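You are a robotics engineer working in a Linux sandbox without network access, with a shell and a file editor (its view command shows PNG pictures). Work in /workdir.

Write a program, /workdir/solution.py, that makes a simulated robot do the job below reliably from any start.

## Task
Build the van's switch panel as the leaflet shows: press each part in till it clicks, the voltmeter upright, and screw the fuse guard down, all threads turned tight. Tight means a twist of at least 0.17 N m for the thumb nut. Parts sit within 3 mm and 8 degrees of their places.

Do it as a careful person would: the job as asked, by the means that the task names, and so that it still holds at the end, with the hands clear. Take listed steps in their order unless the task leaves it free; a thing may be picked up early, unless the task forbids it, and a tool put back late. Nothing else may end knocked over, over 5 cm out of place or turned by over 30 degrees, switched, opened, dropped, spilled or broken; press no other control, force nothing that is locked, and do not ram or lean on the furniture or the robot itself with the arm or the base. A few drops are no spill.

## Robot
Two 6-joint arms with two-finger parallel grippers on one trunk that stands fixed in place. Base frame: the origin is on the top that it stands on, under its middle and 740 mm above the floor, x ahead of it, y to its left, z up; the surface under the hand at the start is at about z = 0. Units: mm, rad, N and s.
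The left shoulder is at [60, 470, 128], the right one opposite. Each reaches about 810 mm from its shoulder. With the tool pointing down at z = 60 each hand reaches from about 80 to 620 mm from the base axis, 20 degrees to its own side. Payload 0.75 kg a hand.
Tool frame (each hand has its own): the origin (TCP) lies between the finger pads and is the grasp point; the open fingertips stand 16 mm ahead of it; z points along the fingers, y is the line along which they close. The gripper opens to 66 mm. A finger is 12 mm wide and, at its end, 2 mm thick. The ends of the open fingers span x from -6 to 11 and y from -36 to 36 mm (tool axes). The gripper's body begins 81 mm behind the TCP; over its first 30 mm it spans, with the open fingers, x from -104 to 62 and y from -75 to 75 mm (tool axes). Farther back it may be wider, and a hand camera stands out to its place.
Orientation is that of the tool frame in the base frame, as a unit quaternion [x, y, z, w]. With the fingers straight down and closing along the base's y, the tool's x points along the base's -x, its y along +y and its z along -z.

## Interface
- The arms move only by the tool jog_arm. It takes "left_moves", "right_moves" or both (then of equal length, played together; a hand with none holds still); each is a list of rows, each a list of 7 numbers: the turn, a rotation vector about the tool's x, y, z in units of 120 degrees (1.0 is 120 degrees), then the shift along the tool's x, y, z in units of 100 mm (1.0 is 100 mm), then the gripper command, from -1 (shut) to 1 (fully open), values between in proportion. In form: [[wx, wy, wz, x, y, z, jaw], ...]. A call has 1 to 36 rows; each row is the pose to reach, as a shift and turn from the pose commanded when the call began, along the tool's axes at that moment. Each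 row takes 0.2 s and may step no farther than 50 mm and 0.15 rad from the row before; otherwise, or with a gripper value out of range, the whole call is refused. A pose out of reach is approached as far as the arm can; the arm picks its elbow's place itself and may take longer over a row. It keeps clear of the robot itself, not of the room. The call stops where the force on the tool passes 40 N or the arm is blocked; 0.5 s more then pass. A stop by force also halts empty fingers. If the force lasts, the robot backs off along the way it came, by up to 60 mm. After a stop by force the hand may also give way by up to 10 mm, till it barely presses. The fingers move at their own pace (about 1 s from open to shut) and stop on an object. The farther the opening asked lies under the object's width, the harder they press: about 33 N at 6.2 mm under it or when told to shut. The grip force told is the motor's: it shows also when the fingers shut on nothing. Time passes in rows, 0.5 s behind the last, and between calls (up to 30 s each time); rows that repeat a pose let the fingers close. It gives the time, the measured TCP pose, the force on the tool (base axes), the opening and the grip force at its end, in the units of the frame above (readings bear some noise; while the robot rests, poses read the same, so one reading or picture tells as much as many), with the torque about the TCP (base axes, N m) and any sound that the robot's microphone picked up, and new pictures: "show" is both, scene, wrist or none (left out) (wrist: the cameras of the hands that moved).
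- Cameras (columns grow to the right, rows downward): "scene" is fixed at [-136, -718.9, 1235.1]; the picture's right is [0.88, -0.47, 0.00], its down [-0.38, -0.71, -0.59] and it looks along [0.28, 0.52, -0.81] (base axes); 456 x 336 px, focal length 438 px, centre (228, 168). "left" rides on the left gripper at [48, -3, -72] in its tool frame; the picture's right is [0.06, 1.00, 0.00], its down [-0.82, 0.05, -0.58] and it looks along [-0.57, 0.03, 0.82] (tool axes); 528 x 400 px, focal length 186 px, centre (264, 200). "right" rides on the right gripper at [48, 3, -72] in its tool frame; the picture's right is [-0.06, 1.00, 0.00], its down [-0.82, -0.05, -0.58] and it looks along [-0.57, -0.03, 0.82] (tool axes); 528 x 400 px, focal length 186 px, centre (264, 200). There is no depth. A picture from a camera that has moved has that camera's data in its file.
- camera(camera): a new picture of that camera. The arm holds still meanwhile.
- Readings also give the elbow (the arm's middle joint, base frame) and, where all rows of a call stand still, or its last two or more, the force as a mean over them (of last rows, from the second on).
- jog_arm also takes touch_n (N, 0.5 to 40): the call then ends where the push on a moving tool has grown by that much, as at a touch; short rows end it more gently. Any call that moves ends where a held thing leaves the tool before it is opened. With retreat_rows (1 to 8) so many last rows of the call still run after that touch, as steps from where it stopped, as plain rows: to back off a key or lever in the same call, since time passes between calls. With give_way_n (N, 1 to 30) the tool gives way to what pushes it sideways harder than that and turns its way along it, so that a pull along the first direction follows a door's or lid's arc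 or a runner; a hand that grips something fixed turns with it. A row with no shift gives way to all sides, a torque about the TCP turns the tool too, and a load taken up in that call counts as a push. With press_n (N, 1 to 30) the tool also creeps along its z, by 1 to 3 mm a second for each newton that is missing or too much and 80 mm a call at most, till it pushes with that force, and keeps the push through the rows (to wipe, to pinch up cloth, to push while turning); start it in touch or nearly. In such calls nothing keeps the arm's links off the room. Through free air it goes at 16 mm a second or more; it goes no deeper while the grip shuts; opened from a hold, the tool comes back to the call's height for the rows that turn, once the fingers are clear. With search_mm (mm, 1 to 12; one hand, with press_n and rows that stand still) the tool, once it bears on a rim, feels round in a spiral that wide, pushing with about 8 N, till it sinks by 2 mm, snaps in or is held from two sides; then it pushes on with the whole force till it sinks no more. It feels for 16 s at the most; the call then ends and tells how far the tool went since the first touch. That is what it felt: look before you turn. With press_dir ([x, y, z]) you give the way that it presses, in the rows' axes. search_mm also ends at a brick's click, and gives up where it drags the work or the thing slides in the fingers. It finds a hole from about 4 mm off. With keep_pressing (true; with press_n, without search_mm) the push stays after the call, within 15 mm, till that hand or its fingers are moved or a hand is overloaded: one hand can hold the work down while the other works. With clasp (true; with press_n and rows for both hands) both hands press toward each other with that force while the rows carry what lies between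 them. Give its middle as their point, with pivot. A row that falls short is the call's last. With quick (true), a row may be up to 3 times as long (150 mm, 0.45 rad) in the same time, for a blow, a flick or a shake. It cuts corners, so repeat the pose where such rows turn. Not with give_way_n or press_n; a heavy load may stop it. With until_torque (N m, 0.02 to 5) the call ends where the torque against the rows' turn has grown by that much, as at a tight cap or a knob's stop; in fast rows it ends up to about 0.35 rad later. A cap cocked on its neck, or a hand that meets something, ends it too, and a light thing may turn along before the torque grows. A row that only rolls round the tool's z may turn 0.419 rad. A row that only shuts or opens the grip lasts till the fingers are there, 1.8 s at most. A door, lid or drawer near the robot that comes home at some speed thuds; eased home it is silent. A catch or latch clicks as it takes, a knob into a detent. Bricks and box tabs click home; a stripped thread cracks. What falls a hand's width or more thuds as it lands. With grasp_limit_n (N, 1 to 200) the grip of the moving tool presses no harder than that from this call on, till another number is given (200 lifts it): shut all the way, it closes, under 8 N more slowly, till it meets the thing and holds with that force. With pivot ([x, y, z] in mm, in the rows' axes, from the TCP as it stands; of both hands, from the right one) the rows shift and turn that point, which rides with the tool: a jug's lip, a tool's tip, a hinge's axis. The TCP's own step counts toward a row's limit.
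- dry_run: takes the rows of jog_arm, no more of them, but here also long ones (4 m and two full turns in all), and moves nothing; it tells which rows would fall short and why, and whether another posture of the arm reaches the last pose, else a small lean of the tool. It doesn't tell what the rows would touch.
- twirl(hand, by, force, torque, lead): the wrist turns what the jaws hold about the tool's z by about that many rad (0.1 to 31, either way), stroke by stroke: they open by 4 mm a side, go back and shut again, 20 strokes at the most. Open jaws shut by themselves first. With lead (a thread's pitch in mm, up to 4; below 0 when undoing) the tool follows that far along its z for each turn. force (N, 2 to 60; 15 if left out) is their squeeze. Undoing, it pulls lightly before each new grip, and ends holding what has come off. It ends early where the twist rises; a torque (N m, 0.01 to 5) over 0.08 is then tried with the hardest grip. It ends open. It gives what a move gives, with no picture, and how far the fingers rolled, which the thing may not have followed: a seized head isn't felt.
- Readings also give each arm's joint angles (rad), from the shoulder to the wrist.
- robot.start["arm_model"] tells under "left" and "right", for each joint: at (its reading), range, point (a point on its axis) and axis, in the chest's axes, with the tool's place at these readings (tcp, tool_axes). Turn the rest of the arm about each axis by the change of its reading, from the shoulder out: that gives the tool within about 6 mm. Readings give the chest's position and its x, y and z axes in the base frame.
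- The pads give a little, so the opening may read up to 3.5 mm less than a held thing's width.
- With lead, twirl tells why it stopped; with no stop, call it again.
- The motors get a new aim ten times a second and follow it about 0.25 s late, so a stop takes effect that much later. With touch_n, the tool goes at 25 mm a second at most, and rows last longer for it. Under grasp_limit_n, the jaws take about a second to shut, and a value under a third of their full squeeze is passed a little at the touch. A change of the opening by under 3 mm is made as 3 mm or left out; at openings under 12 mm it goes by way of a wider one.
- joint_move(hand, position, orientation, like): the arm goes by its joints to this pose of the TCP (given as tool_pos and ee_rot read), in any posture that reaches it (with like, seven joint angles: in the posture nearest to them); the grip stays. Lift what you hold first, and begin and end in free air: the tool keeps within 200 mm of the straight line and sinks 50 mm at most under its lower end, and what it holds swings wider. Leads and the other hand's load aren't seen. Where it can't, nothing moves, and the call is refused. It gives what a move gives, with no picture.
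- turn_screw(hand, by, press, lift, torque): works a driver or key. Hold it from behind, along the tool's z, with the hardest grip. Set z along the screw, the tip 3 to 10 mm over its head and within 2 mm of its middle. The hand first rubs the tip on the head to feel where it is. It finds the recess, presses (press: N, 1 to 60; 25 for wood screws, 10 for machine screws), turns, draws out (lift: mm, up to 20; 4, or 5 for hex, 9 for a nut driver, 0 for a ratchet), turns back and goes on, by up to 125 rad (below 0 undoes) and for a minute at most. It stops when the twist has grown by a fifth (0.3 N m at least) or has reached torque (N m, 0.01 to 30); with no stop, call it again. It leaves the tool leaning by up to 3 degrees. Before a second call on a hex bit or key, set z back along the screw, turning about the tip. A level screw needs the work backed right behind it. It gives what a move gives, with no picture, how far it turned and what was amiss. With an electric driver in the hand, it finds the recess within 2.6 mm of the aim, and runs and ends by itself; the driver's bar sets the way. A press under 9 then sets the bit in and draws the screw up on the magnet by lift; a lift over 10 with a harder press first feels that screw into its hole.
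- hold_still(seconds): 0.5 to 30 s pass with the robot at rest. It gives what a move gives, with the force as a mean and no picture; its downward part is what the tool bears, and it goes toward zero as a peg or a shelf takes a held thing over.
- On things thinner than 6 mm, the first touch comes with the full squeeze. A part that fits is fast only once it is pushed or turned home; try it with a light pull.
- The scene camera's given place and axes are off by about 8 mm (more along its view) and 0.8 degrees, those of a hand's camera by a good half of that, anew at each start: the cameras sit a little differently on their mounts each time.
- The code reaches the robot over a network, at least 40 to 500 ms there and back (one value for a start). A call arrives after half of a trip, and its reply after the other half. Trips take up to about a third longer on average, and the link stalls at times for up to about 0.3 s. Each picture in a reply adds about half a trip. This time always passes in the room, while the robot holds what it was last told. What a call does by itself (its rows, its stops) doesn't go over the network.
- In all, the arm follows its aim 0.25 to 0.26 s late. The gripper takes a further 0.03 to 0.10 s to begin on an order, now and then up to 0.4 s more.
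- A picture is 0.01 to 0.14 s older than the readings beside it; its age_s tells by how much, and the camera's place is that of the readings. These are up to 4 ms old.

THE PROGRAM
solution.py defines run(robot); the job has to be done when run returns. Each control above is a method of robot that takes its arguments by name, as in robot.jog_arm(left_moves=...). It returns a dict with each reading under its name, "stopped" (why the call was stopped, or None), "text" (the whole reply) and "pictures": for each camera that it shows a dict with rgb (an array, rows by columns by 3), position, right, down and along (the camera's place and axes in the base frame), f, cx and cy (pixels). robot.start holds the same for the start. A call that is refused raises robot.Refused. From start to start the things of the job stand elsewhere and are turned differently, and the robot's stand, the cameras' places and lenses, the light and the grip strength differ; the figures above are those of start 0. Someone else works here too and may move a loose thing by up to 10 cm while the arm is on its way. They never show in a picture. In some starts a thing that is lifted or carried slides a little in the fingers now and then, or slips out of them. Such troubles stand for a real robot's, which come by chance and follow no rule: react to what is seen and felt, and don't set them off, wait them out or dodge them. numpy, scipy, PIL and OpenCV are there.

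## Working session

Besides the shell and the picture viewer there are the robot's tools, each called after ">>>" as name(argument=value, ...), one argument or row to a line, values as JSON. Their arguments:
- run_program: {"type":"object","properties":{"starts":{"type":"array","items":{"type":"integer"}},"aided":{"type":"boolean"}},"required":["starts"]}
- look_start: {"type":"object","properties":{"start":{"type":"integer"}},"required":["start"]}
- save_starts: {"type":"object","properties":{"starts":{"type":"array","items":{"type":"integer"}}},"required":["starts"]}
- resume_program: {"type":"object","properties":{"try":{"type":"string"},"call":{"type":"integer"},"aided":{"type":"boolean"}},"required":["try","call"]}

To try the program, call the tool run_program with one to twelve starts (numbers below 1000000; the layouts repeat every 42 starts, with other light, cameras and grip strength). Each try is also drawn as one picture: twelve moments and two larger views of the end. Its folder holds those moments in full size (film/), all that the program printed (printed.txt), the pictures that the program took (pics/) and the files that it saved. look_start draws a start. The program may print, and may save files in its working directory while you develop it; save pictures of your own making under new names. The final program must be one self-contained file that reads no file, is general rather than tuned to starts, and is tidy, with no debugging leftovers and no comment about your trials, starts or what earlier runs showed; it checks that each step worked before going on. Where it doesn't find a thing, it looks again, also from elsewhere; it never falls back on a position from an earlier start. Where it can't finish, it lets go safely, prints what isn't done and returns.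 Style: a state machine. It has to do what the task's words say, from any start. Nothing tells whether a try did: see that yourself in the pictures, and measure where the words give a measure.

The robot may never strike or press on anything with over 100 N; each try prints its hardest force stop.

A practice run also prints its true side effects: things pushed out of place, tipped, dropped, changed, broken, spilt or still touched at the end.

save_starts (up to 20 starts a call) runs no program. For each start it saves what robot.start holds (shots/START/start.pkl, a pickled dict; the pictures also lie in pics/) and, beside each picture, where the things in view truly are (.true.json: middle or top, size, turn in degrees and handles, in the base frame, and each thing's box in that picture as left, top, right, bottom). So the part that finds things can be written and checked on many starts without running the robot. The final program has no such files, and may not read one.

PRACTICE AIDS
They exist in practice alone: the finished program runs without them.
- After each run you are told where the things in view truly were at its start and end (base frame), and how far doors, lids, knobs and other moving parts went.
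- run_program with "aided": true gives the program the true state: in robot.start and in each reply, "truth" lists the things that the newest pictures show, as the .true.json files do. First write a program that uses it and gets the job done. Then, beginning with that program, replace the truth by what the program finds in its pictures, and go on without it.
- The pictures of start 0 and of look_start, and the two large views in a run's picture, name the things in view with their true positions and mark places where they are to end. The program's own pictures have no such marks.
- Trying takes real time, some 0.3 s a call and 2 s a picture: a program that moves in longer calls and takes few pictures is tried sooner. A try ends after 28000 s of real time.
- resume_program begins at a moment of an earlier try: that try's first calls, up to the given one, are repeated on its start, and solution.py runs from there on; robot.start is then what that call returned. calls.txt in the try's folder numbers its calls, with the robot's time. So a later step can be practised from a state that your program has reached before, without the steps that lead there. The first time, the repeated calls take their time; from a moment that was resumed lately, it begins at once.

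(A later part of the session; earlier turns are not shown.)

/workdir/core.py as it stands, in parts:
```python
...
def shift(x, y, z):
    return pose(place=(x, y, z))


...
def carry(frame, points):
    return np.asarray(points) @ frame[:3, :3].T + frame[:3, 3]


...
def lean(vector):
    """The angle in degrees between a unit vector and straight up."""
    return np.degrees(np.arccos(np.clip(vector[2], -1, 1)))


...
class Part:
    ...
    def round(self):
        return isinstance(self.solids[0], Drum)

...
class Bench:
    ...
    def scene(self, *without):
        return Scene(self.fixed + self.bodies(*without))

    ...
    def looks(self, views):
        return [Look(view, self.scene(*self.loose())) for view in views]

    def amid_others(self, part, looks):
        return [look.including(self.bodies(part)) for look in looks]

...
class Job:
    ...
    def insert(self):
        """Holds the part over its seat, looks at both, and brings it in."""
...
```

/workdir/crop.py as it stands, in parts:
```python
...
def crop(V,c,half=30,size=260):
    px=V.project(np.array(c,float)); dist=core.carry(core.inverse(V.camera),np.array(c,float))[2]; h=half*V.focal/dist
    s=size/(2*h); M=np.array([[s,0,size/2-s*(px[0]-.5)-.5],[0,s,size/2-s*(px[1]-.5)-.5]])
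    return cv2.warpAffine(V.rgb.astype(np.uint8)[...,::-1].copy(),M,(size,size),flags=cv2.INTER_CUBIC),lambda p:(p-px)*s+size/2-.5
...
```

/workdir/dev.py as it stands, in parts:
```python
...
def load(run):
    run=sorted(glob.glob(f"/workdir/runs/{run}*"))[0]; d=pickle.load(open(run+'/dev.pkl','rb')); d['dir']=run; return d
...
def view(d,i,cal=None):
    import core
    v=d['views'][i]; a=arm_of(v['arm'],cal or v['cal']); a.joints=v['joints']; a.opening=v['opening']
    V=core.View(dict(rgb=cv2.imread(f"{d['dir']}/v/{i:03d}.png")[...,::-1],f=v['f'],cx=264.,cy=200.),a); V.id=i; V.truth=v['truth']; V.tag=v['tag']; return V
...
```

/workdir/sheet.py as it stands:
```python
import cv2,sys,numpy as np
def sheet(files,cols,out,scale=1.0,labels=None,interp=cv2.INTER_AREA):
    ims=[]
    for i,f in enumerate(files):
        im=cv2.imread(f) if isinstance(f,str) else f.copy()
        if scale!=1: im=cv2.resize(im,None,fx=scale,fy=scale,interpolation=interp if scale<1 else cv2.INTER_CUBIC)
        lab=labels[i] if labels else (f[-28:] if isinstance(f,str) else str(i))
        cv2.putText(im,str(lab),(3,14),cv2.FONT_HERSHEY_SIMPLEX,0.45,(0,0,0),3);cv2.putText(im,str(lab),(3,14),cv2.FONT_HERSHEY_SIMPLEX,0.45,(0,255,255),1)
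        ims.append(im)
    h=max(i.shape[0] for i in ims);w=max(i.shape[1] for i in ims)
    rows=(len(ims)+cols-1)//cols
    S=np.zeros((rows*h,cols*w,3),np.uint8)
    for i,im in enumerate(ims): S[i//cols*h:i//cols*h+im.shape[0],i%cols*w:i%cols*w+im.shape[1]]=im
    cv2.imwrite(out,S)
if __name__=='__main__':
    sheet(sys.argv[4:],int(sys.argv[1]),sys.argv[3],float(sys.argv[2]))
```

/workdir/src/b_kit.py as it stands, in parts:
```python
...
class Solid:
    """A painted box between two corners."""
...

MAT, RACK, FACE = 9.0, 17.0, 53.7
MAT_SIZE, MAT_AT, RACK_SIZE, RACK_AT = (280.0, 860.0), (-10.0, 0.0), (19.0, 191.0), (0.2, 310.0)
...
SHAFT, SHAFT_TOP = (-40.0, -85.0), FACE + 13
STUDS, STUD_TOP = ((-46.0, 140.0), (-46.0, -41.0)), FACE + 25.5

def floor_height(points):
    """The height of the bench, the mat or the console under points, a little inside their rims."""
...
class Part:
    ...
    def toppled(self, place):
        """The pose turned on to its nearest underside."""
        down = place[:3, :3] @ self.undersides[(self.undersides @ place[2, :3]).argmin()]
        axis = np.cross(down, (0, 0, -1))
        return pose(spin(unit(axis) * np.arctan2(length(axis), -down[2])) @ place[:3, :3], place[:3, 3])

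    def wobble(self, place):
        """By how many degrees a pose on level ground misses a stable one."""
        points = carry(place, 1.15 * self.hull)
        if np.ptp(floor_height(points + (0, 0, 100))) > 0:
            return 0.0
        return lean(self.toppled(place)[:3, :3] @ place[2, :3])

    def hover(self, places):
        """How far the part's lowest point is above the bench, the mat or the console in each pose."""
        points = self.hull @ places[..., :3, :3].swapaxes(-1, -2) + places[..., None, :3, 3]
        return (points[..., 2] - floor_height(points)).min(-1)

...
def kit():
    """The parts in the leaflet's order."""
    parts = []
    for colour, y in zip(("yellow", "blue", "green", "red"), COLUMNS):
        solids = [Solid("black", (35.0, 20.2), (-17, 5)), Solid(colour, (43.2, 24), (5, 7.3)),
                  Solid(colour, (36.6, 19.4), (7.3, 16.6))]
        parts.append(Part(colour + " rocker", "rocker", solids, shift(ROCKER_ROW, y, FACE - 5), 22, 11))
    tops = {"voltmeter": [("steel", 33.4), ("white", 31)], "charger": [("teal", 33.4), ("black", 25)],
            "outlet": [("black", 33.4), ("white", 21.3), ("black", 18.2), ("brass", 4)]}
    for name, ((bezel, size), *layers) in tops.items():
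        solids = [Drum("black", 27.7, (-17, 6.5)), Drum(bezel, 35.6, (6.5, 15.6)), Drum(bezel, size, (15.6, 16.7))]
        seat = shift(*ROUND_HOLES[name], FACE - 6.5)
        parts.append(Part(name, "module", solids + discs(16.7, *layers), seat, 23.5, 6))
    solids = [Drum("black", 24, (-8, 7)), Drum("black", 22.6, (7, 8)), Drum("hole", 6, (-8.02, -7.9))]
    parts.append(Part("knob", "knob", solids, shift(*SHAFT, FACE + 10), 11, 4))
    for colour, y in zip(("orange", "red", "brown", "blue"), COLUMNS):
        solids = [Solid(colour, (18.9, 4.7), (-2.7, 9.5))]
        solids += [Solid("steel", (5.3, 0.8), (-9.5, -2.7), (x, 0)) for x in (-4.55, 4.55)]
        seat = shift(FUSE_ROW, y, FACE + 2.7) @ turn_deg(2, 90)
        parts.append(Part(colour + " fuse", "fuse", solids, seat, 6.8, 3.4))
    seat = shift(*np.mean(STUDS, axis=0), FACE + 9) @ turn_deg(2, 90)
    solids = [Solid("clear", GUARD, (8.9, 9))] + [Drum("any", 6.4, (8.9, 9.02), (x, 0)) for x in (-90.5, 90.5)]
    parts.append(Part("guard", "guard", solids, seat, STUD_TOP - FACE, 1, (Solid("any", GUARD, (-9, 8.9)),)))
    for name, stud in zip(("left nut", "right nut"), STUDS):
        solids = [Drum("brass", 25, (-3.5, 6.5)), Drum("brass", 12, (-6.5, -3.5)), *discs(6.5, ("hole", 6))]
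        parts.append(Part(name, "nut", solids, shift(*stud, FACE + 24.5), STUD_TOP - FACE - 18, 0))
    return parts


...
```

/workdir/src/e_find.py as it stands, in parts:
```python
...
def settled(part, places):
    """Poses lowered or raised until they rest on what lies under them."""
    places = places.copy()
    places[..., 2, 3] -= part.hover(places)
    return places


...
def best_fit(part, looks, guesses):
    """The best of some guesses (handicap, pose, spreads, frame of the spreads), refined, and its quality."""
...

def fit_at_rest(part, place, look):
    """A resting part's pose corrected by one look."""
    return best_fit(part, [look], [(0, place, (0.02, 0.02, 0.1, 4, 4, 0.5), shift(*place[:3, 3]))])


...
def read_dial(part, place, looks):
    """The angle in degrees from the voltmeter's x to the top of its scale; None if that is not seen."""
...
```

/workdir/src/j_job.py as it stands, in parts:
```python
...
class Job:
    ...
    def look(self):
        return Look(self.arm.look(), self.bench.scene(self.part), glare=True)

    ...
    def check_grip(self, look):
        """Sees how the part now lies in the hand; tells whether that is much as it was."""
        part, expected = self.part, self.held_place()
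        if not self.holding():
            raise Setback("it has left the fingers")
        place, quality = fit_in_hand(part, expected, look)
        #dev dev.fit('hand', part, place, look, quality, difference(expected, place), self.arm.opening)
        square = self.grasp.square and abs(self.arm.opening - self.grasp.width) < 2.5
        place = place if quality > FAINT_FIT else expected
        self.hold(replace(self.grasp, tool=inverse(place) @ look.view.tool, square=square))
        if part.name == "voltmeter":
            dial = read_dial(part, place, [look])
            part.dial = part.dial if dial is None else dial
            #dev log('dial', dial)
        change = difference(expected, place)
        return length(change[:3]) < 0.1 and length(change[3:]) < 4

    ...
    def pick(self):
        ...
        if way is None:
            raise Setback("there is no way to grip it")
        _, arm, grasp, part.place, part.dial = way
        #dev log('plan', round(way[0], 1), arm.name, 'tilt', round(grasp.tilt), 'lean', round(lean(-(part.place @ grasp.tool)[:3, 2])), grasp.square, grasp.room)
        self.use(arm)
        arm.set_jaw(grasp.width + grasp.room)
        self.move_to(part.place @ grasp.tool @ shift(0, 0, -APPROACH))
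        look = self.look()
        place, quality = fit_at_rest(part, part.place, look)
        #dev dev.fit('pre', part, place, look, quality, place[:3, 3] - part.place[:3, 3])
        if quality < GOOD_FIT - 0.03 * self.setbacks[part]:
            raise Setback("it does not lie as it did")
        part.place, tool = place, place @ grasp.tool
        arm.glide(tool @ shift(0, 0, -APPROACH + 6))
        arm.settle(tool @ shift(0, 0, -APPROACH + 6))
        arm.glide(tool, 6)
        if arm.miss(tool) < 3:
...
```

```bash
cd /workdir && cat dev.py build.py lg.sh; cat exp/full.py exp/sub.py; ls exp runs
```

```text
"""development hooks: logging of views, truth"""
import pickle,numpy as np,cv2,os,time,glob
np.set_printoptions(linewidth=200,suppress=True,precision=2)
VIEWS=[]; STATE={'truth':{},'tag':'','n':0}
class Rec:
    def __init__(s,r): s.r=r; s.start=r.start; s.Refused=r.Refused; s.note(r.start); STATE['start']={k:v for k,v in r.start.items()}; os.makedirs('v',exist_ok=True)
    def note(s,rep):
        if rep.get('truth'): STATE['truth']=rep['truth']
    def __getattr__(s,n):
        f=getattr(s.r,n)
        def g(**k):
            rep=f(**k); s.note(rep); STATE['n']+=1; STATE['t']=rep.get('t',STATE.get('t')); return rep
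        return g
def hook(G):
    V=G['View']; init=V.__init__
    def new(self,picture,arm):
        init(self,picture,arm); self.id=len(VIEWS)
        cv2.imwrite(f'v/{self.id:03d}.png',np.asarray(picture['rgb'])[...,::-1],[cv2.IMWRITE_PNG_COMPRESSION,1])
        VIEWS.append(dict(id=self.id,arm=arm.name,joints=self.joints,opening=self.opening,f=self.focal,tool=self.tool,camera=self.camera,tag=STATE['tag'],truth=STATE['truth'],call=STATE['n'],cal=(arm.offsets.copy(),arm.mount_error.copy(),arm.base.copy(),arm.given_mount)))
    V.__init__=new
def tag(t): STATE['tag']=t
def save(**k): pickle.dump(dict(views=VIEWS,**k),open('dev.pkl','wb'))
def load(run):
    run=sorted(glob.glob(f"/workdir/runs/{run}*"))[0]; d=pickle.load(open(run+'/dev.pkl','rb')); d['dir']=run; return d
def arm_of(name,cal):
    import core
    class R: start=pickle.load(open('/workdir/shots/0/start.pkl','rb'))
    a=core.Arm(R,name,[]); a.offsets,a.mount_error,a.base,a.given_mount=cal; return a
def view(d,i,cal=None):
    import core
    v=d['views'][i]; a=arm_of(v['arm'],cal or v['cal']); a.joints=v['joints']; a.opening=v['opening']
    V=core.View(dict(rgb=cv2.imread(f"{d['dir']}/v/{i:03d}.png")[...,::-1],f=v['f'],cx=264.,cy=200.),a); V.id=i; V.truth=v['truth']; V.tag=v['tag']; return V
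def log(*a): print(*a,file=open('log.txt','a'))

def mark(name,arms,bench,**extra):
    st=dict(arms={a.name:{k:v for k,v in vars(a).items() if k not in('robot','linkage','reply','sightings')} for a in arms},parts=[{k:v for k,v in vars(p).items() if k in('place','done','dial','seat')} for p in bench.parts],foot=bench.foot,start=STATE['start'],extra=extra,truth=STATE['truth'])
    pickle.dump(st,open(f'mark_{name}.pkl','wb')); log('MARK',name,'call',STATE['n'])
def restore(G,robot,path):
    st=pickle.load(open(glob.glob('/workdir/runs/'+path)[0],'rb')); STATE['start']=st['start']; STATE['truth']=st['truth']
    class R: start=st['start']
    arms=[]
    for n,v in st['arms'].items():
        a=G['Arm'](R,n); vars(a).update(v); a.robot=robot; a.take_readings(robot.start); arms.append(a)
    b=G['Bench'](st['foot']); b.foot=st['foot']
    for p,v in zip(b.parts,st['parts']): vars(p).update(v)
    return arms,b,st['extra']

# ---- job-level hooks
import io,sys
G={}
_hook=hook
def hook(g): G.update(g); G['_g']=g; _hook(g)
class _P(pickle.Pickler):
    def persistent_id(s,o):
        if isinstance(o,Rec): return 'robot'
        if isinstance(o,type) and G['_g'].get(o.__name__) is o and o.__module__ not in('collections','builtins') and not o.__module__.startswith('scipy'): return 'class '+o.__name__
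    def reducer_override(s,o):
        c=type(o)
        if G['_g'].get(c.__name__) is c and c.__module__!='collections' and not c.__module__.startswith('scipy'):
            v=dict(vars(o))
            if c.__name__=='Arm': v.pop('reply',None); v['sightings']=[]
            if c.__name__=='Part': v={k:x for k,x in v.items() if k not in('hull','undersides','balls')}
            return _new,(c,),v
        return NotImplemented
def _new(c): return object.__new__(c)
def state(job,st):
    n=st.__name__; STATE['tag']=(job.part.name if job.part else '')+' '+n
    log(f"== {n} [{job.part.name if job.part else ''}] call {STATE['n']} t {STATE.get('t')} cpu {time.process_time():.0f} view {len(VIEWS)}")
    os.makedirs('m',exist_ok=True)
    if not os.path.exists(f"m/{STATE['n']}.pkl"):
        with open(f"m/{STATE['n']}.pkl",'wb') as f: _P(f).dump(dict(job=job,state=n,truth=STATE['truth']))
    if STATE.get('stop') and STATE['stop'](job,n): raise SystemExit
def unpickle(path,robot,g):
    class U(pickle.Unpickler):
        def persistent_load(s,p): return robot if p=='robot' else g.get(p[6:],g['Job'])
    return U(open(glob.glob(path)[0],'rb')).load()
def resume(robot,run,call):
    g=G['_g']; d=unpickle(f'/workdir/runs/{run}*/m/{call}.pkl',robot,g); job=d['job']; STATE['n']=call; STATE['truth']=d['truth']
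    for a in job.arms: a.take_readings(robot.start)
    fresh=g['Bench'](np.mean([a.base for a in job.arms],axis=0)); job.bench.fixed=fresh.fixed
    for p,f in zip(job.bench.parts,fresh.parts):
        for k,v in vars(f).items():
            if k not in('place','dial','done','decoys') or k not in vars(p): setattr(p,k,v)
    return job,getattr(job,d['state'])
NAMES={'rocker':'rocker module','fuse':'blade fuse','nut':'thumb nut','knob':'dimmer knob','guard':'fuse guard','voltmeter':'voltmeter','charger':'charging module','outlet':'outlet module'}
def truth(part,place):
    T=STATE['truth']
    if not T: return ''
    for t in T:
        if t['name'] in('switch console','switch kit board'): STATE['O']=np.array([340,t['centre'][1],0])
    if 'O' not in STATE: return ''
    T=[t for t in T if t['name']==NAMES.get(part.kind,NAMES.get(part.name))]
    if not T: return ''
    t=min(T,key=lambda t:np.linalg.norm(t['centre']-STATE['O']-place[:3,3])); return f"truth {t['centre']-STATE['O']} yaw {t['yaw']} tilt {t['tilt']}"
def draw(part,P,look,size=150):
    from crop import crop
    import copy
    g=G['_g'] if G else vars(__import__('core')); carry=g['carry']
    V=copy.copy(look.view); V.rgb=look.rgb.clip(0,255); im,f=crop(V,P[:3,3],1.3*np.linalg.norm(part.half[1:] if part.round else part.half),size*(2 if part.kind=='guard' else 1)); im=(255*(im/255.)**.7).astype(np.uint8)
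    eye=(g['inverse'](P)@V.camera)[:3,3]; pts=np.vstack([s.edges(eye,1.5 if part.kind!='guard' else 3)[0] for s in part.solids]); pts=pts[(1-g['first_hit'](part.solids,eye,pts-eye)[1])*np.linalg.norm(eye)<.5]
    for p in f(V.project(carry(P,pts))): cv2.circle(im,tuple(np.round(p*16).astype(int).clip(-1e6,1e6).astype(int)),7,(0,255,0) if 'red' in part.name or 'orange' in part.name else (0,0,255),-1,cv2.LINE_AA,4)
    return im
def fit(kind,part,place,looks,quality,*more):
    looks=looks if isinstance(looks,list) else [looks]; os.makedirs('f',exist_ok=True)
    for L in looks:
        try: cv2.imwrite(f'f/{L.view.id:03d}_{kind}_{quality:.2f}.png',draw(part,place,L))
        except Exception as e: pass
    log(kind,f'v{looks[0].view.id if looks else None} q {quality:.2f}',place[:3,3].round(1),*more,truth(part,place))
def parts(bench): log('lost:',[p.name for p in bench.lost()])
def reply(arm,*more):
    r=arm.reply; log('reply',r['stopped'],{k:v for k,v in r.items() if not k.startswith(('left_','right_','chest','stopped')) and k not in('text','t','truth','pictures')},arm.force,arm.opening,*more)
import glob,sys,re
raw=''.join(open(f).read() for f in sorted(glob.glob('/workdir/src/*.py'))).rstrip()+'\n'
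clean=re.sub(r'(?m)^ *#dev .*\n','',raw); devsrc=re.sub(r'(?m)^( *)#dev ',r'\1',raw)
open('/workdir/core.py','w').write(clean)
if len(sys.argv)>1 and sys.argv[1]=='final': open('/workdir/solution.py','w').write(clean)
elif len(sys.argv)>1:
    open('/workdir/solution.py','w').write(devsrc+'\n\nimport sys\nsys.path.insert(0,"/workdir")\nimport dev\nlog=dev.log\ndev.hook(globals())\n'+open('/workdir/exp/'+sys.argv[1]+'.py').read())
#!/bin/bash
# lg.sh run from to : compact log
sed -n "${2:-1},${3:-9999}p" $(ls -d runs/$1* | head -1)/log.txt | sed -E "s/stopped in row [0-9]+ \((left|right) hand\): //; s/; the commanded pose is now the measured one/ CM/; s/\"(left|right) joints allow a turn about the tool's z of\": \[[^]]*\],? ?//; s/the (left|right) tool went since the first touch/went/; s/ cpu [0-9]+ view [0-9]+//; s/([0-9]\.[0-9]{2})[0-9]+/\1/g; s/  */ /g; s/\[ /[/g; s/ \]/]/g" | grep -v "^== \(choose\|decide\|inspect\|recover\)" | cut -c1-${4:-200}
def run(robot):
    robot=dev.Rec(robot); job=Job(robot)
    try: job.run(job.calibrate)
    finally: dev.save()
import os
START=int(os.getcwd().split('start')[-1])
class Exp(Job):
    def screw(self):
        arm,part=self.arm,self.part
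        h=self.lower(); self.check_grip(self.look())
        if START%2:
            arm.feel_in(3,6); dev.reply(arm,difference(self.goal,self.held_place())); log(arm.reply['text'][:300]); self.check_grip(self.look())
        for by in (3,6,31,31,31):
            arm.twirl(by,force=15,torque=TIGHT,lead=1.0)
            dev.reply(arm,(self.held_place()-self.goal)[:3,3],arm.reply[arm.name+'_moment']); log(arm.reply['text'][:400]); self.look(); log(dev.truth(part,part.seat))
            if arm.reply['stopped']: break
        self.let_go(); self.look(); log(dev.truth(part,part.seat))
        return self.done
    def choose(self):
        if not getattr(self,'cut',0):
            self.cut=1
            keep=('fuse',) if START in FUSES else ('guard','nut')
            for p in self.bench.parts:
                if p.kind not in keep: p.done=True
        return Job.choose(self)
FUSES=(3,4,5,7)
def run(robot):
    robot=dev.Rec(robot); job=Exp(robot); dev.G['_g']['Exp']=Exp
    dev.STATE['stop']=lambda j,n: (dev.STATE.get('t') or 0)>1100
    try: job.run(job.calibrate)
    finally: dev.save()
exp:
common.py
data.py
fine.py
full.py
geo.py
p1.py
p2.py
s0.py
sub.py

runs:
002_start1
005_start0
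006_start0
006_start1
006_start10
006_start4
007_start0
008_start0
009_start0
010_start0
011_start1
011_start10
012_start10
012_start11
012_start12
012_start2
012_start3
012_start4
012_start5
012_start7
012_start8
012_start9
013_start2
014_start2
015_start2
016_start2
017_start2
018_start2
019_start2
020_start2
021_start2
022_start0
022_start1
022_start10
022_start2
022_start3
022_start4
022_start5
022_start7
022_start8
022_start9
023_start1
```

```bash
cd /workdir && python3 -c "
import json,glob
T=json.load(open(glob.glob('shots/0/pics/*scene.true.json')[0]))
for t in (T if isinstance(T,list) else T['things']): print({k:v for k,v in t.items() if k!='box'})
"; cat crop.py vs.py zs.py fs.py; python3 - <<'E'
import sys; sys.path.insert(0,'/workdir')
import dev,numpy as np
d=dev.load('022_start4')
import core
for v in d['views']:
    c=v['camera'][:3,3]; r=np.linalg.norm(c-(0,310,17))
    if r<230: print(v['id'],v['tag'],c.round(),round(r))
E
```

```text
{'name': 'fuse guard', 'centre': [406.0, -302.0, 18.0], 'size': [205.0, 26.0, 18.0], 'yaw': 93.0, 'tilt': 0, 'foot_top_z': [9.0, 27.0]}
{'name': 'rocker module', 'centre': [180.0, 392.0, 17.0], 'size': [24.0, 44.0, 34.0], 'yaw': 173.0, 'tilt': 59, 'foot_top_z': [-2.0, 36.0]}
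{'name': 'rocker module', 'centre': [196.0, 271.0, 21.0], 'size': [24.0, 44.0, 34.0], 'yaw': -17.0, 'tilt': 84, 'foot_top_z': [7.0, 34.0]}
{'name': 'rocker module', 'centre': [175.0, 180.0, 16.0], 'size': [24.0, 44.0, 34.0], 'yaw': -172.0, 'tilt': 108, 'foot_top_z': [-1.0, 33.0]}
{'name': 'rocker module', 'centre': [374.0, 304.0, 21.0], 'size': [24.0, 44.0, 34.0], 'yaw': 13.0, 'tilt': 84, 'foot_top_z': [7.0, 34.0]}
{'name': 'blade fuse', 'centre': [411.0, 255.0, 12.0], 'size': [19.0, 5.0, 19.0], 'yaw': 69.0, 'tilt': 90, 'foot_top_z': [9.0, 14.0]}
{'name': 'blade fuse', 'centre': [434.0, 398.0, 12.0], 'size': [19.0, 5.0, 19.0], 'yaw': 173.0, 'tilt': 90, 'foot_top_z': [9.0, 14.0]}
{'name': 'blade fuse', 'centre': [237.0, 407.0, 12.0], 'size': [19.0, 5.0, 19.0], 'yaw': 142.0, 'tilt': 90, 'foot_top_z': [9.0, 14.0]}
{'name': 'blade fuse', 'centre': [320.0, 323.0, 12.0], 'size': [19.0, 5.0, 19.0], 'yaw': 8.0, 'tilt': 90, 'foot_top_z': [9.0, 14.0]}
{'name': 'voltmeter', 'centre': [216.0, -268.0, 26.0], 'size': [36.0, 36.0, 34.0], 'yaw': -161.0, 'tilt': 0, 'foot_top_z': [9.0, 43.0]}
{'name': 'charging module', 'centre': [503.0, -289.0, 17.0], 'size': [36.0, 36.0, 34.0], 'yaw': -89.0, 'tilt': 80, 'foot_top_z': [-11.0, 44.0]}
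{'name': 'outlet module', 'centre': [199.0, -198.0, 26.0], 'size': [36.0, 36.0, 34.0], 'yaw': 79.0, 'tilt': 0, 'foot_top_z': [9.0, 43.0]}
{'name': 'dimmer knob', 'centre': [326.0, -374.0, 17.0], 'size': [24.0, 24.0, 16.0], 'yaw': -8.0, 'tilt': 0, 'foot_top_z': [9.0, 25.0]}
{'name': 'thumb nut', 'centre': [345.0, -316.0, 16.0], 'size': [25.0, 25.0, 13.0], 'yaw': 87.0, 'tilt': 0, 'foot_top_z': [9.0, 22.0]}
{'name': 'thumb nut', 'centre': [286.0, -456.0, 12.0], 'size': [25.0, 25.0, 13.0], 'yaw': -33.0, 'tilt': 50, 'foot_top_z': [-6.0, 29.0]}
{'name': 'switch console', 'centre': [340.0, -20.0, 45.0], 'size': [320.0, 150.0, 71.0], 'yaw': -90.0, 'tilt': 0, 'foot_top_z': [9.0, 80.0]}
import dev,core,cv2,numpy as np
from sheet import sheet
def crop(V,c,half=30,size=260):
    px=V.project(np.array(c,float)); dist=core.carry(core.inverse(V.camera),np.array(c,float))[2]; h=half*V.focal/dist
    s=size/(2*h); M=np.array([[s,0,size/2-s*(px[0]-.5)-.5],[0,s,size/2-s*(px[1]-.5)-.5]])
    return cv2.warpAffine(V.rgb.astype(np.uint8)[...,::-1].copy(),M,(size,size),flags=cv2.INTER_CUBIC),lambda p:(p-px)*s+size/2-.5
if __name__=='__main__':
    d=dev.load('010'); ims=[];lab=[]
    for i in list(range(40,67)):
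        V=dev.view(d,i,d['cal'][d['views'][i]['arm']]); ims.append(crop(V,V.tag[1],30,200)[0]); lab.append(i)
    sheet(ims,6,'view/a.png',1,lab)
    ims=[];lab=[]
    for i in list(range(67,85))+list(range(34,40)):
        V=dev.view(d,i,d['cal'][d['views'][i]['arm']]); ims.append(crop(V,V.tag[1],22 if i>60 else 35,200)[0]); lab.append(i)
    sheet(ims,6,'view/b.png',1,lab)
import cv2,glob,sys
from sheet import sheet
r=sorted(glob.glob('runs/'+sys.argv[1]+'*'))[0]; f=sorted(glob.glob(r+'/v/*.png')); ids=eval(sys.argv[2]) if len(sys.argv)>2 else range(len(f)); ids=[i for i in ids if i<len(f)]
full=len(sys.argv)>3
sheet([cv2.imread(f[i]) if full else cv2.imread(f[i])[50:270,134:394] for i in ids],4 if full else 6,'view/a.png',.7 if full else 1,[str(i) for i in ids])
# zs.py run ids : zoom on the space between the fingers
import dev,sys,cv2,numpy as np
from core import *
from crop import crop
from sheet import sheet
d=dev.load(sys.argv[1]); ids=eval(sys.argv[2]); half=float(sys.argv[3]) if len(sys.argv)>3 else 20
ims=[(255*(crop(V:=dev.view(d,i),carry(V.tool,(3,0,18)),half,240)[0]/255.)**.7).astype(np.uint8) for i in ids]
sheet(ims,6,'view/a.png',1,list(ids))
import cv2,glob,sys,os
from sheet import sheet
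r=sorted(glob.glob('runs/'+sys.argv[1]+'*'))[0]; f=sorted(glob.glob(r+'/f/*.png'))
if len(sys.argv)>2: ids=eval(sys.argv[2]); f=[x for x in f if int(os.path.basename(x)[:3]) in ids]
sheet([cv2.resize(cv2.imread(x),(150,150),interpolation=cv2.INTER_AREA) for x in f],10,'view/a.png',1,[os.path.basename(x)[:-4] for x in f])
40 orange fuse locate [113. 331. 126.] 158
41 orange fuse locate [ 29. 359. 132.] 128
42 orange fuse locate [ 78. 441. 132.] 191
43 orange fuse pick [ 47. 497.  56.] 197
44 orange fuse decide [ 52. 474.  64.] 178
72 red fuse locate [ 51. 412. 129.] 160
73 red fuse locate [-43. 362. 134.] 135
74 red fuse locate [-41. 456. 134.] 192
75 red fuse pick [-34. 524.  52.] 219
76 red fuse locate [ 34. 434. 132.] 173
77 red fuse locate [-61. 436. 133.] 182
78 red fuse locate [-16. 352. 132.] 124
79 red fuse pick [-32. 523.  55.] 218
80 red fuse locate [ 35. 434. 133.] 174
81 red fuse locate [-61. 437. 133.] 182
82 red fuse locate [-16. 353. 133.] 125
83 red fuse pick [-17. 469. 120.] 191
84 red fuse decide [-15. 466. 118.] 186
85 red fuse put_down [-44. 233. 124.] 139
86 red fuse locate [-48. 280. 131.] 127
87 red fuse locate [-98. 198. 132.] 187
88 red fuse locate [-13. 171. 125.] 177
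89 red fuse pick [-83. 172. 111.] 186
90 red fuse decide [-80. 180. 108.] 178
```

```bash
cd /workdir && python3 - <<'E'
import dev,numpy as np,cv2
from crop import crop
from sheet import sheet
d=dev.load('022_start4')
ims=[]
for i,c in ((41,(0,350,17)),(73,(0,350,17)),(78,(0,350,17)),(85,(0,250,17)),(86,(0,280,17)),(40,(0,310,17))):
    ims.append(crop(dev.view(d,i),c,70,420)[0])
sheet(ims,3,'view/a.png',1,list('abcdef'))
E
```

```text
(no output)
```

View /workdir/view/a.png

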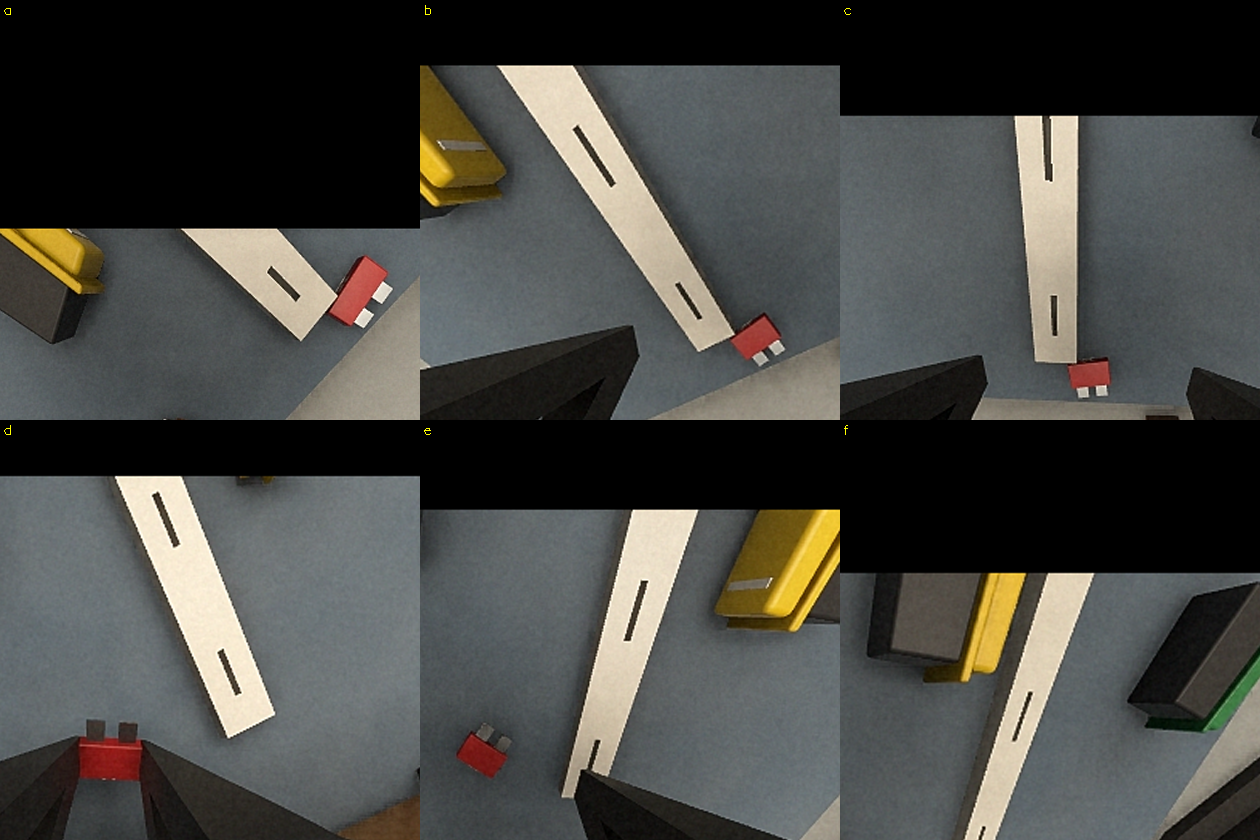

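```bash
cd /workdir && cp -r src src_v3 && python3 - <<'E'
import re
def sub(f,a,b,n=1):
    s=open(f).read(); assert s.count(a)>=1,(f,a); open(f,'w').write(s.replace(a,b) if n==0 else s.replace(a,b,n))
K='src/b_kit.py'
sub(K,"MAT, RACK, FACE = 9.0, 17.0, 53.7","MAT, RACK, FACE = 9.0, 17.0, 53.0")
sub(K,"FACE + 25.5","FACE + 25")
sub(K,"Solid(colour, (18.9, 4.7), (-2.7, 9.5))","Solid(colour, (18.9, 4.9), (-2.7, 9.5))")
sub(K,"shift(*stud, FACE + 24.5), STUD_TOP - FACE - 18, 0))","shift(*stud, FACE + 24), 7.5, 6))")
sub(K,'''    def wobble(self, place):
        """By how many degrees a pose on level ground misses a stable one."""
        points = carry(place, 1.15 * self.hull)
        if np.ptp(floor_height(points + (0, 0, 100))) > 0:
            return 0.0
        return lean(self.toppled(place)[:3, :3] @ place[2, :3])
''','''    def on_level_ground(self, place):
        return np.ptp(floor_height(carry(place, 1.15 * self.hull) + (0, 0, 100))) == 0

    def wobble(self, place):
        """By how many degrees a pose on level ground misses a stable one."""
        return lean(self.toppled(place)[:3, :3] @ place[2, :3]) if self.on_level_ground(place) else 0.0
''')
F='src/e_find.py'
sub(F,'''def fit_at_rest(part, place, look):
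    """A resting part's pose corrected by one look."""
    return best_fit(part, [look], [(0, place, (0.02, 0.02, 0.1, 4, 4, 0.5), shift(*place[:3, 3]))])
''','''def fit_at_rest(part, place, looks):
    """A resting part's pose corrected by looks. On level ground it can only lie on an underside."""
    spreads = (0.02, 0.02, 0.1, 4, 4, 0.5)
    if part.on_level_ground(place) and part.wobble(place) < 8 and abs(part.hover(place)) < 2.5 and place[2, 3] < FACE:
        place, spreads = settled(part, part.toppled(place)), (0.002, 0.002, 0.1, 4, 4, 0.05)
    return best_fit(part, looks, [(0, place, spreads, shift(*place[:3, 3]))])
''')
J='src/j_job.py'
sub(J,"fit_at_rest(part, part.place, look)","fit_at_rest(part, part.place, [look])")
sub(J,'''        if part.name == "voltmeter":
            part.dial = read_dial(part, part.place, bench.amid_others(part, looks))
''','''        looks = bench.amid_others(part, looks)
        part.place, _ = fit_at_rest(part, part.place, looks)
        if part.name == "voltmeter":
            part.dial = read_dial(part, part.place, looks)
''')
E
python3 -c "
import pickle;s=pickle.load(open('/workdir/shots/0/start.pkl','rb'));print(s['arm_model']['left']['range'],s['arm_model']['left']['axis'])"; grep -c . runs/022_start4/log.txt; ./lg.sh 022_start5 1 400 170 | grep -v "^found\|^lower" | sed -n 1,70p
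```

```text
[[-3.05433, 3.05433], [-1.81514, 1.22173], [0.0, 0.0], [0.03491, 3.10669], [-3.05433, 3.05433], [-1.8326, 2.19911], [-3.05433, 3.05433]] [[0.0, 0.0, -1.0], [0.798, 0.6027, 0.0], [0.0, 0.0, 0.0], [0.798, 0.6027, 0.0], [-0.5938, 0.7862, -0.1709], [0.7981, 0.6025, -0.0014], [0.0158, -0.0185, 0.9997]]
264
== calibrate [] call 0 t None
left 10 [-0.18 -0.19 0.54 -0.1 0.19 0.25] [-0.04 -0.4 -0.37] [0.41 1.03 -1.83] [-338.51 18.92 0.83]
right 10 [1.34 -0.09 -0.32 -3.28 -2.21 -1.54] [0.06 0.07 -0.43] [-4.06 -3.22 0.83] [-347.33 20.55 -1.5]
== survey [] call 24 t 110.8
lost: []
== locate [orange fuse] call 47 t 212.8
close v40 q 0.83 [-101.3 368.3 12.1] [-0.04 -0.3 -0.03] 88 truth [-100. 368. 12.] yaw 57.0 tilt 90
== pick [orange fuse] call 51 t 262.1
plan 3.0 left tilt 53 lean 35 True 10.0
pre v43 q 0.78 [-101.4 368. 12.1] [-0.1 -0.23 0.02] truth [-100. 368. 12.] yaw 57.0 tilt 90
at grasp 1.7 [1.5 -0.72 0.21] [-1.4 1.3 -0.3]
closed 17.7 18.9 [1.69 -0.29 0.34]
hand v44 q 0.72 [-100.9 368.4 41.4] [0. -0. 0. 0.06 0. -0.] 17.7 truth [-99. 368. 41.] yaw 58.0 tilt 90
decide 2.0 [-46. 108. 56.4] 52.59
== insert [orange fuse] call 64 t 283.9
hand v45 q 0.25 [-46.4 108.9 68.8] [-0.11 -0. -0. 0.04 -0.4 -0.34] 17.7 truth [-45. 110. 69.] yaw 89.0 tilt 2
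SETBACK it has shifted in the fingers
hand v46 q 0.42 [-45.5 110.8 100.8] [-0. 0. -0. -0.01 0.01 0.09] 17.7 truth [-44. 111. 101.] yaw 90.0 tilt 2
decide 6.4 [-112. 180. 11.35] 30.98
== put_down [orange fuse] call 72 t 301.8
hand v47 q 0.71 [-112.6 179. 31.9] [0. 0. -0. 0.05 0.02 0.15] 17.7 truth [-112. 180. 31.] yaw -90.0 tilt 86
put [0.67 0.27 1.36] [-2.8 1.6 6.5]
== locate [orange fuse] call 80 t 327.7
close v48 q 0.78 [-111.1 180.3 12.8] [-0.07 0.06 1.48] 88 truth [-111. 181. 12.] yaw -89.0 tilt 90
== pick [orange fuse] call 85 t 352.2
plan 2.7 left tilt 37 lean 51 True 10.0
pre v51 q 0.58 [-112.1 179.6 12.7] [-1.04 -0.74 -0.11] truth [-111. 181. 12.] yaw -89.0 tilt 90
at grasp 1.4 [0.69 0.08 1.02] [-0.2 -1.4 -1.2]
closed 17.7 18.9 [0.73 -0.04 0.48]
hand v52 q 0.33 [-112.3 178.5 42.8] [0. -0. -0. -0.04 0.08 -0.02] 17.7 truth [-111. 179. 42.] yaw -90.0 tilt 90
decide 1.0 [-46. 108. 56.4] 37.53
== insert [orange fuse] call 95 t 371.1
hand v53 q 0.33 [-43.3 108.2 70.6] [-0.31 -0.01 -0.02 0.04 -2.12 1.64] 17.7 truth [-45. 109. 68.] yaw 89.0 tilt 1
SETBACK it has shifted in the fingers
hand v54 q 0.04 [-42.9 107.9 105.] [-0.13 -0. -0. 0.08 0.14 3.05] 17.7 truth [-43. 108. 99.] yaw 89.0 tilt 1
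decide 0.3 [-46. 108. 56.4] 19.88
== insert [orange fuse] call 104 t 393.0
hand v55 q 0.49 [-44.8 108.4 68.7] [0. -0. 0. -0.11 -0.04 -0.] 17.7 truth [-47. 109. 66.] yaw 90.0 tilt 18
console [-0.31 -0.5 0.32]
hand v56 q 0.35 [-42.1 108.6 63.3] [-0. 0. -0. 0.1 -0.07 -0.01] 17.7 truth [-44. 109. 61.] yaw 90.0 tilt 14
SETBACK it did not find its way in
hand v57 q 0.42 [-41.1 107.7 92.9] [-0. 0. 0. 0.04 -0.04 -0.] 17.7 truth [-43. 108. 90.] yaw 90.0 tilt 14
decide 0.3 [-46. 108. 56.4] 19.87
== insert [orange fuse] call 166 t 477.5
hand v58 q 0.27 [-46.4 108. 69.] [0. -0. 0. -0.1 -0.02 0.] 17.7 truth [-48. 109. 66.] yaw 91.0 tilt 14
console [-0.38 -0.49 0.12]
hand v59 q 0.40 [-34.3 110.3 65.2] [-0. -0. 0. -0.03 0.13 0.01] 17.7 truth [-34. 111. 63.] yaw 91.0 tilt 3
SETBACK it did not find its way in
hand v60 q 0.41 [-33.3 109.6 96.] [-0. -0. 0. -0.05 0.08 0.01] 17.7 truth [-34. 110. 93.] yaw 91.0 tilt 3
decide 20.0 [-112. 0. 21.08] 2.41e-06
== put_down [orange fuse] call 223 t 553.7
hand v61 q 0.67 [-112.4 0.4 41.8] [0. -0. 0. -0.15 0.03 0.01] 17.7 truth [-111. 1. 39.] yaw -91.0 tilt 24
put [-0.42 -0.07 -0.75] [0.1 1.7 4.]
== locate [orange fuse] call 231 t 576.3
close v62 q 0.78 [-119.5 -0.4 13.4] [-6.96 -0.26 -5.15] 89 truth [-120. 0. 12.] yaw -91.0 tilt 90
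== pick [orange fuse] call 236 t 600.2
plan 6.5 left tilt 82 lean 7 True 10.0
pre v65 q 0.79 [-119.5 -0.7 13.3] [-0.01 -0.31 -0.02] truth [-120. 0. 12.] yaw -91.0 tilt 90
at grasp 0.9 [0.39 0.29 -0.6] [0.3 -0.6 1.1]
closed 17.7 18.9 [1.03 1.3 -1.09]
hand v66 q 0.72 [-120.2 -1.6 43.4] [0. -0. -0. 0.05 -0.13 0.17] 17.7 truth [-121. -1. 42.] yaw -91.0 tilt 90
decide 6.2 [-112. 180. 11.35] 7.46
== put_down [orange fuse] call 249 t 637.0
hand v67 q 0.73 [-112.6 180.4 31.1] [0. 0. 0. -0.09 -0.11 0.16] 17.7 truth [-112. 181. 30.] yaw 150.0 tilt 91
put [-0.56 0.54 0.82] [0.5 1.5 9.2]
== locate [orange fuse] call 257 t 660.5
close v68 q 0.81 [-113. 180.9 12.3] [0.02 -0.03 0.98] 88 truth [-112. 181. 12.] yaw 150.0 tilt 90
== pick [orange fuse] call 262 t 687.0
plan 3.0 left tilt 52 lean 35 True 10.0
pre v71 q 0.70 [-112.8 181.7 12.5] [0.13 0.83 0.12] truth [-112. 181. 12.] yaw 150.0 tilt 90
```

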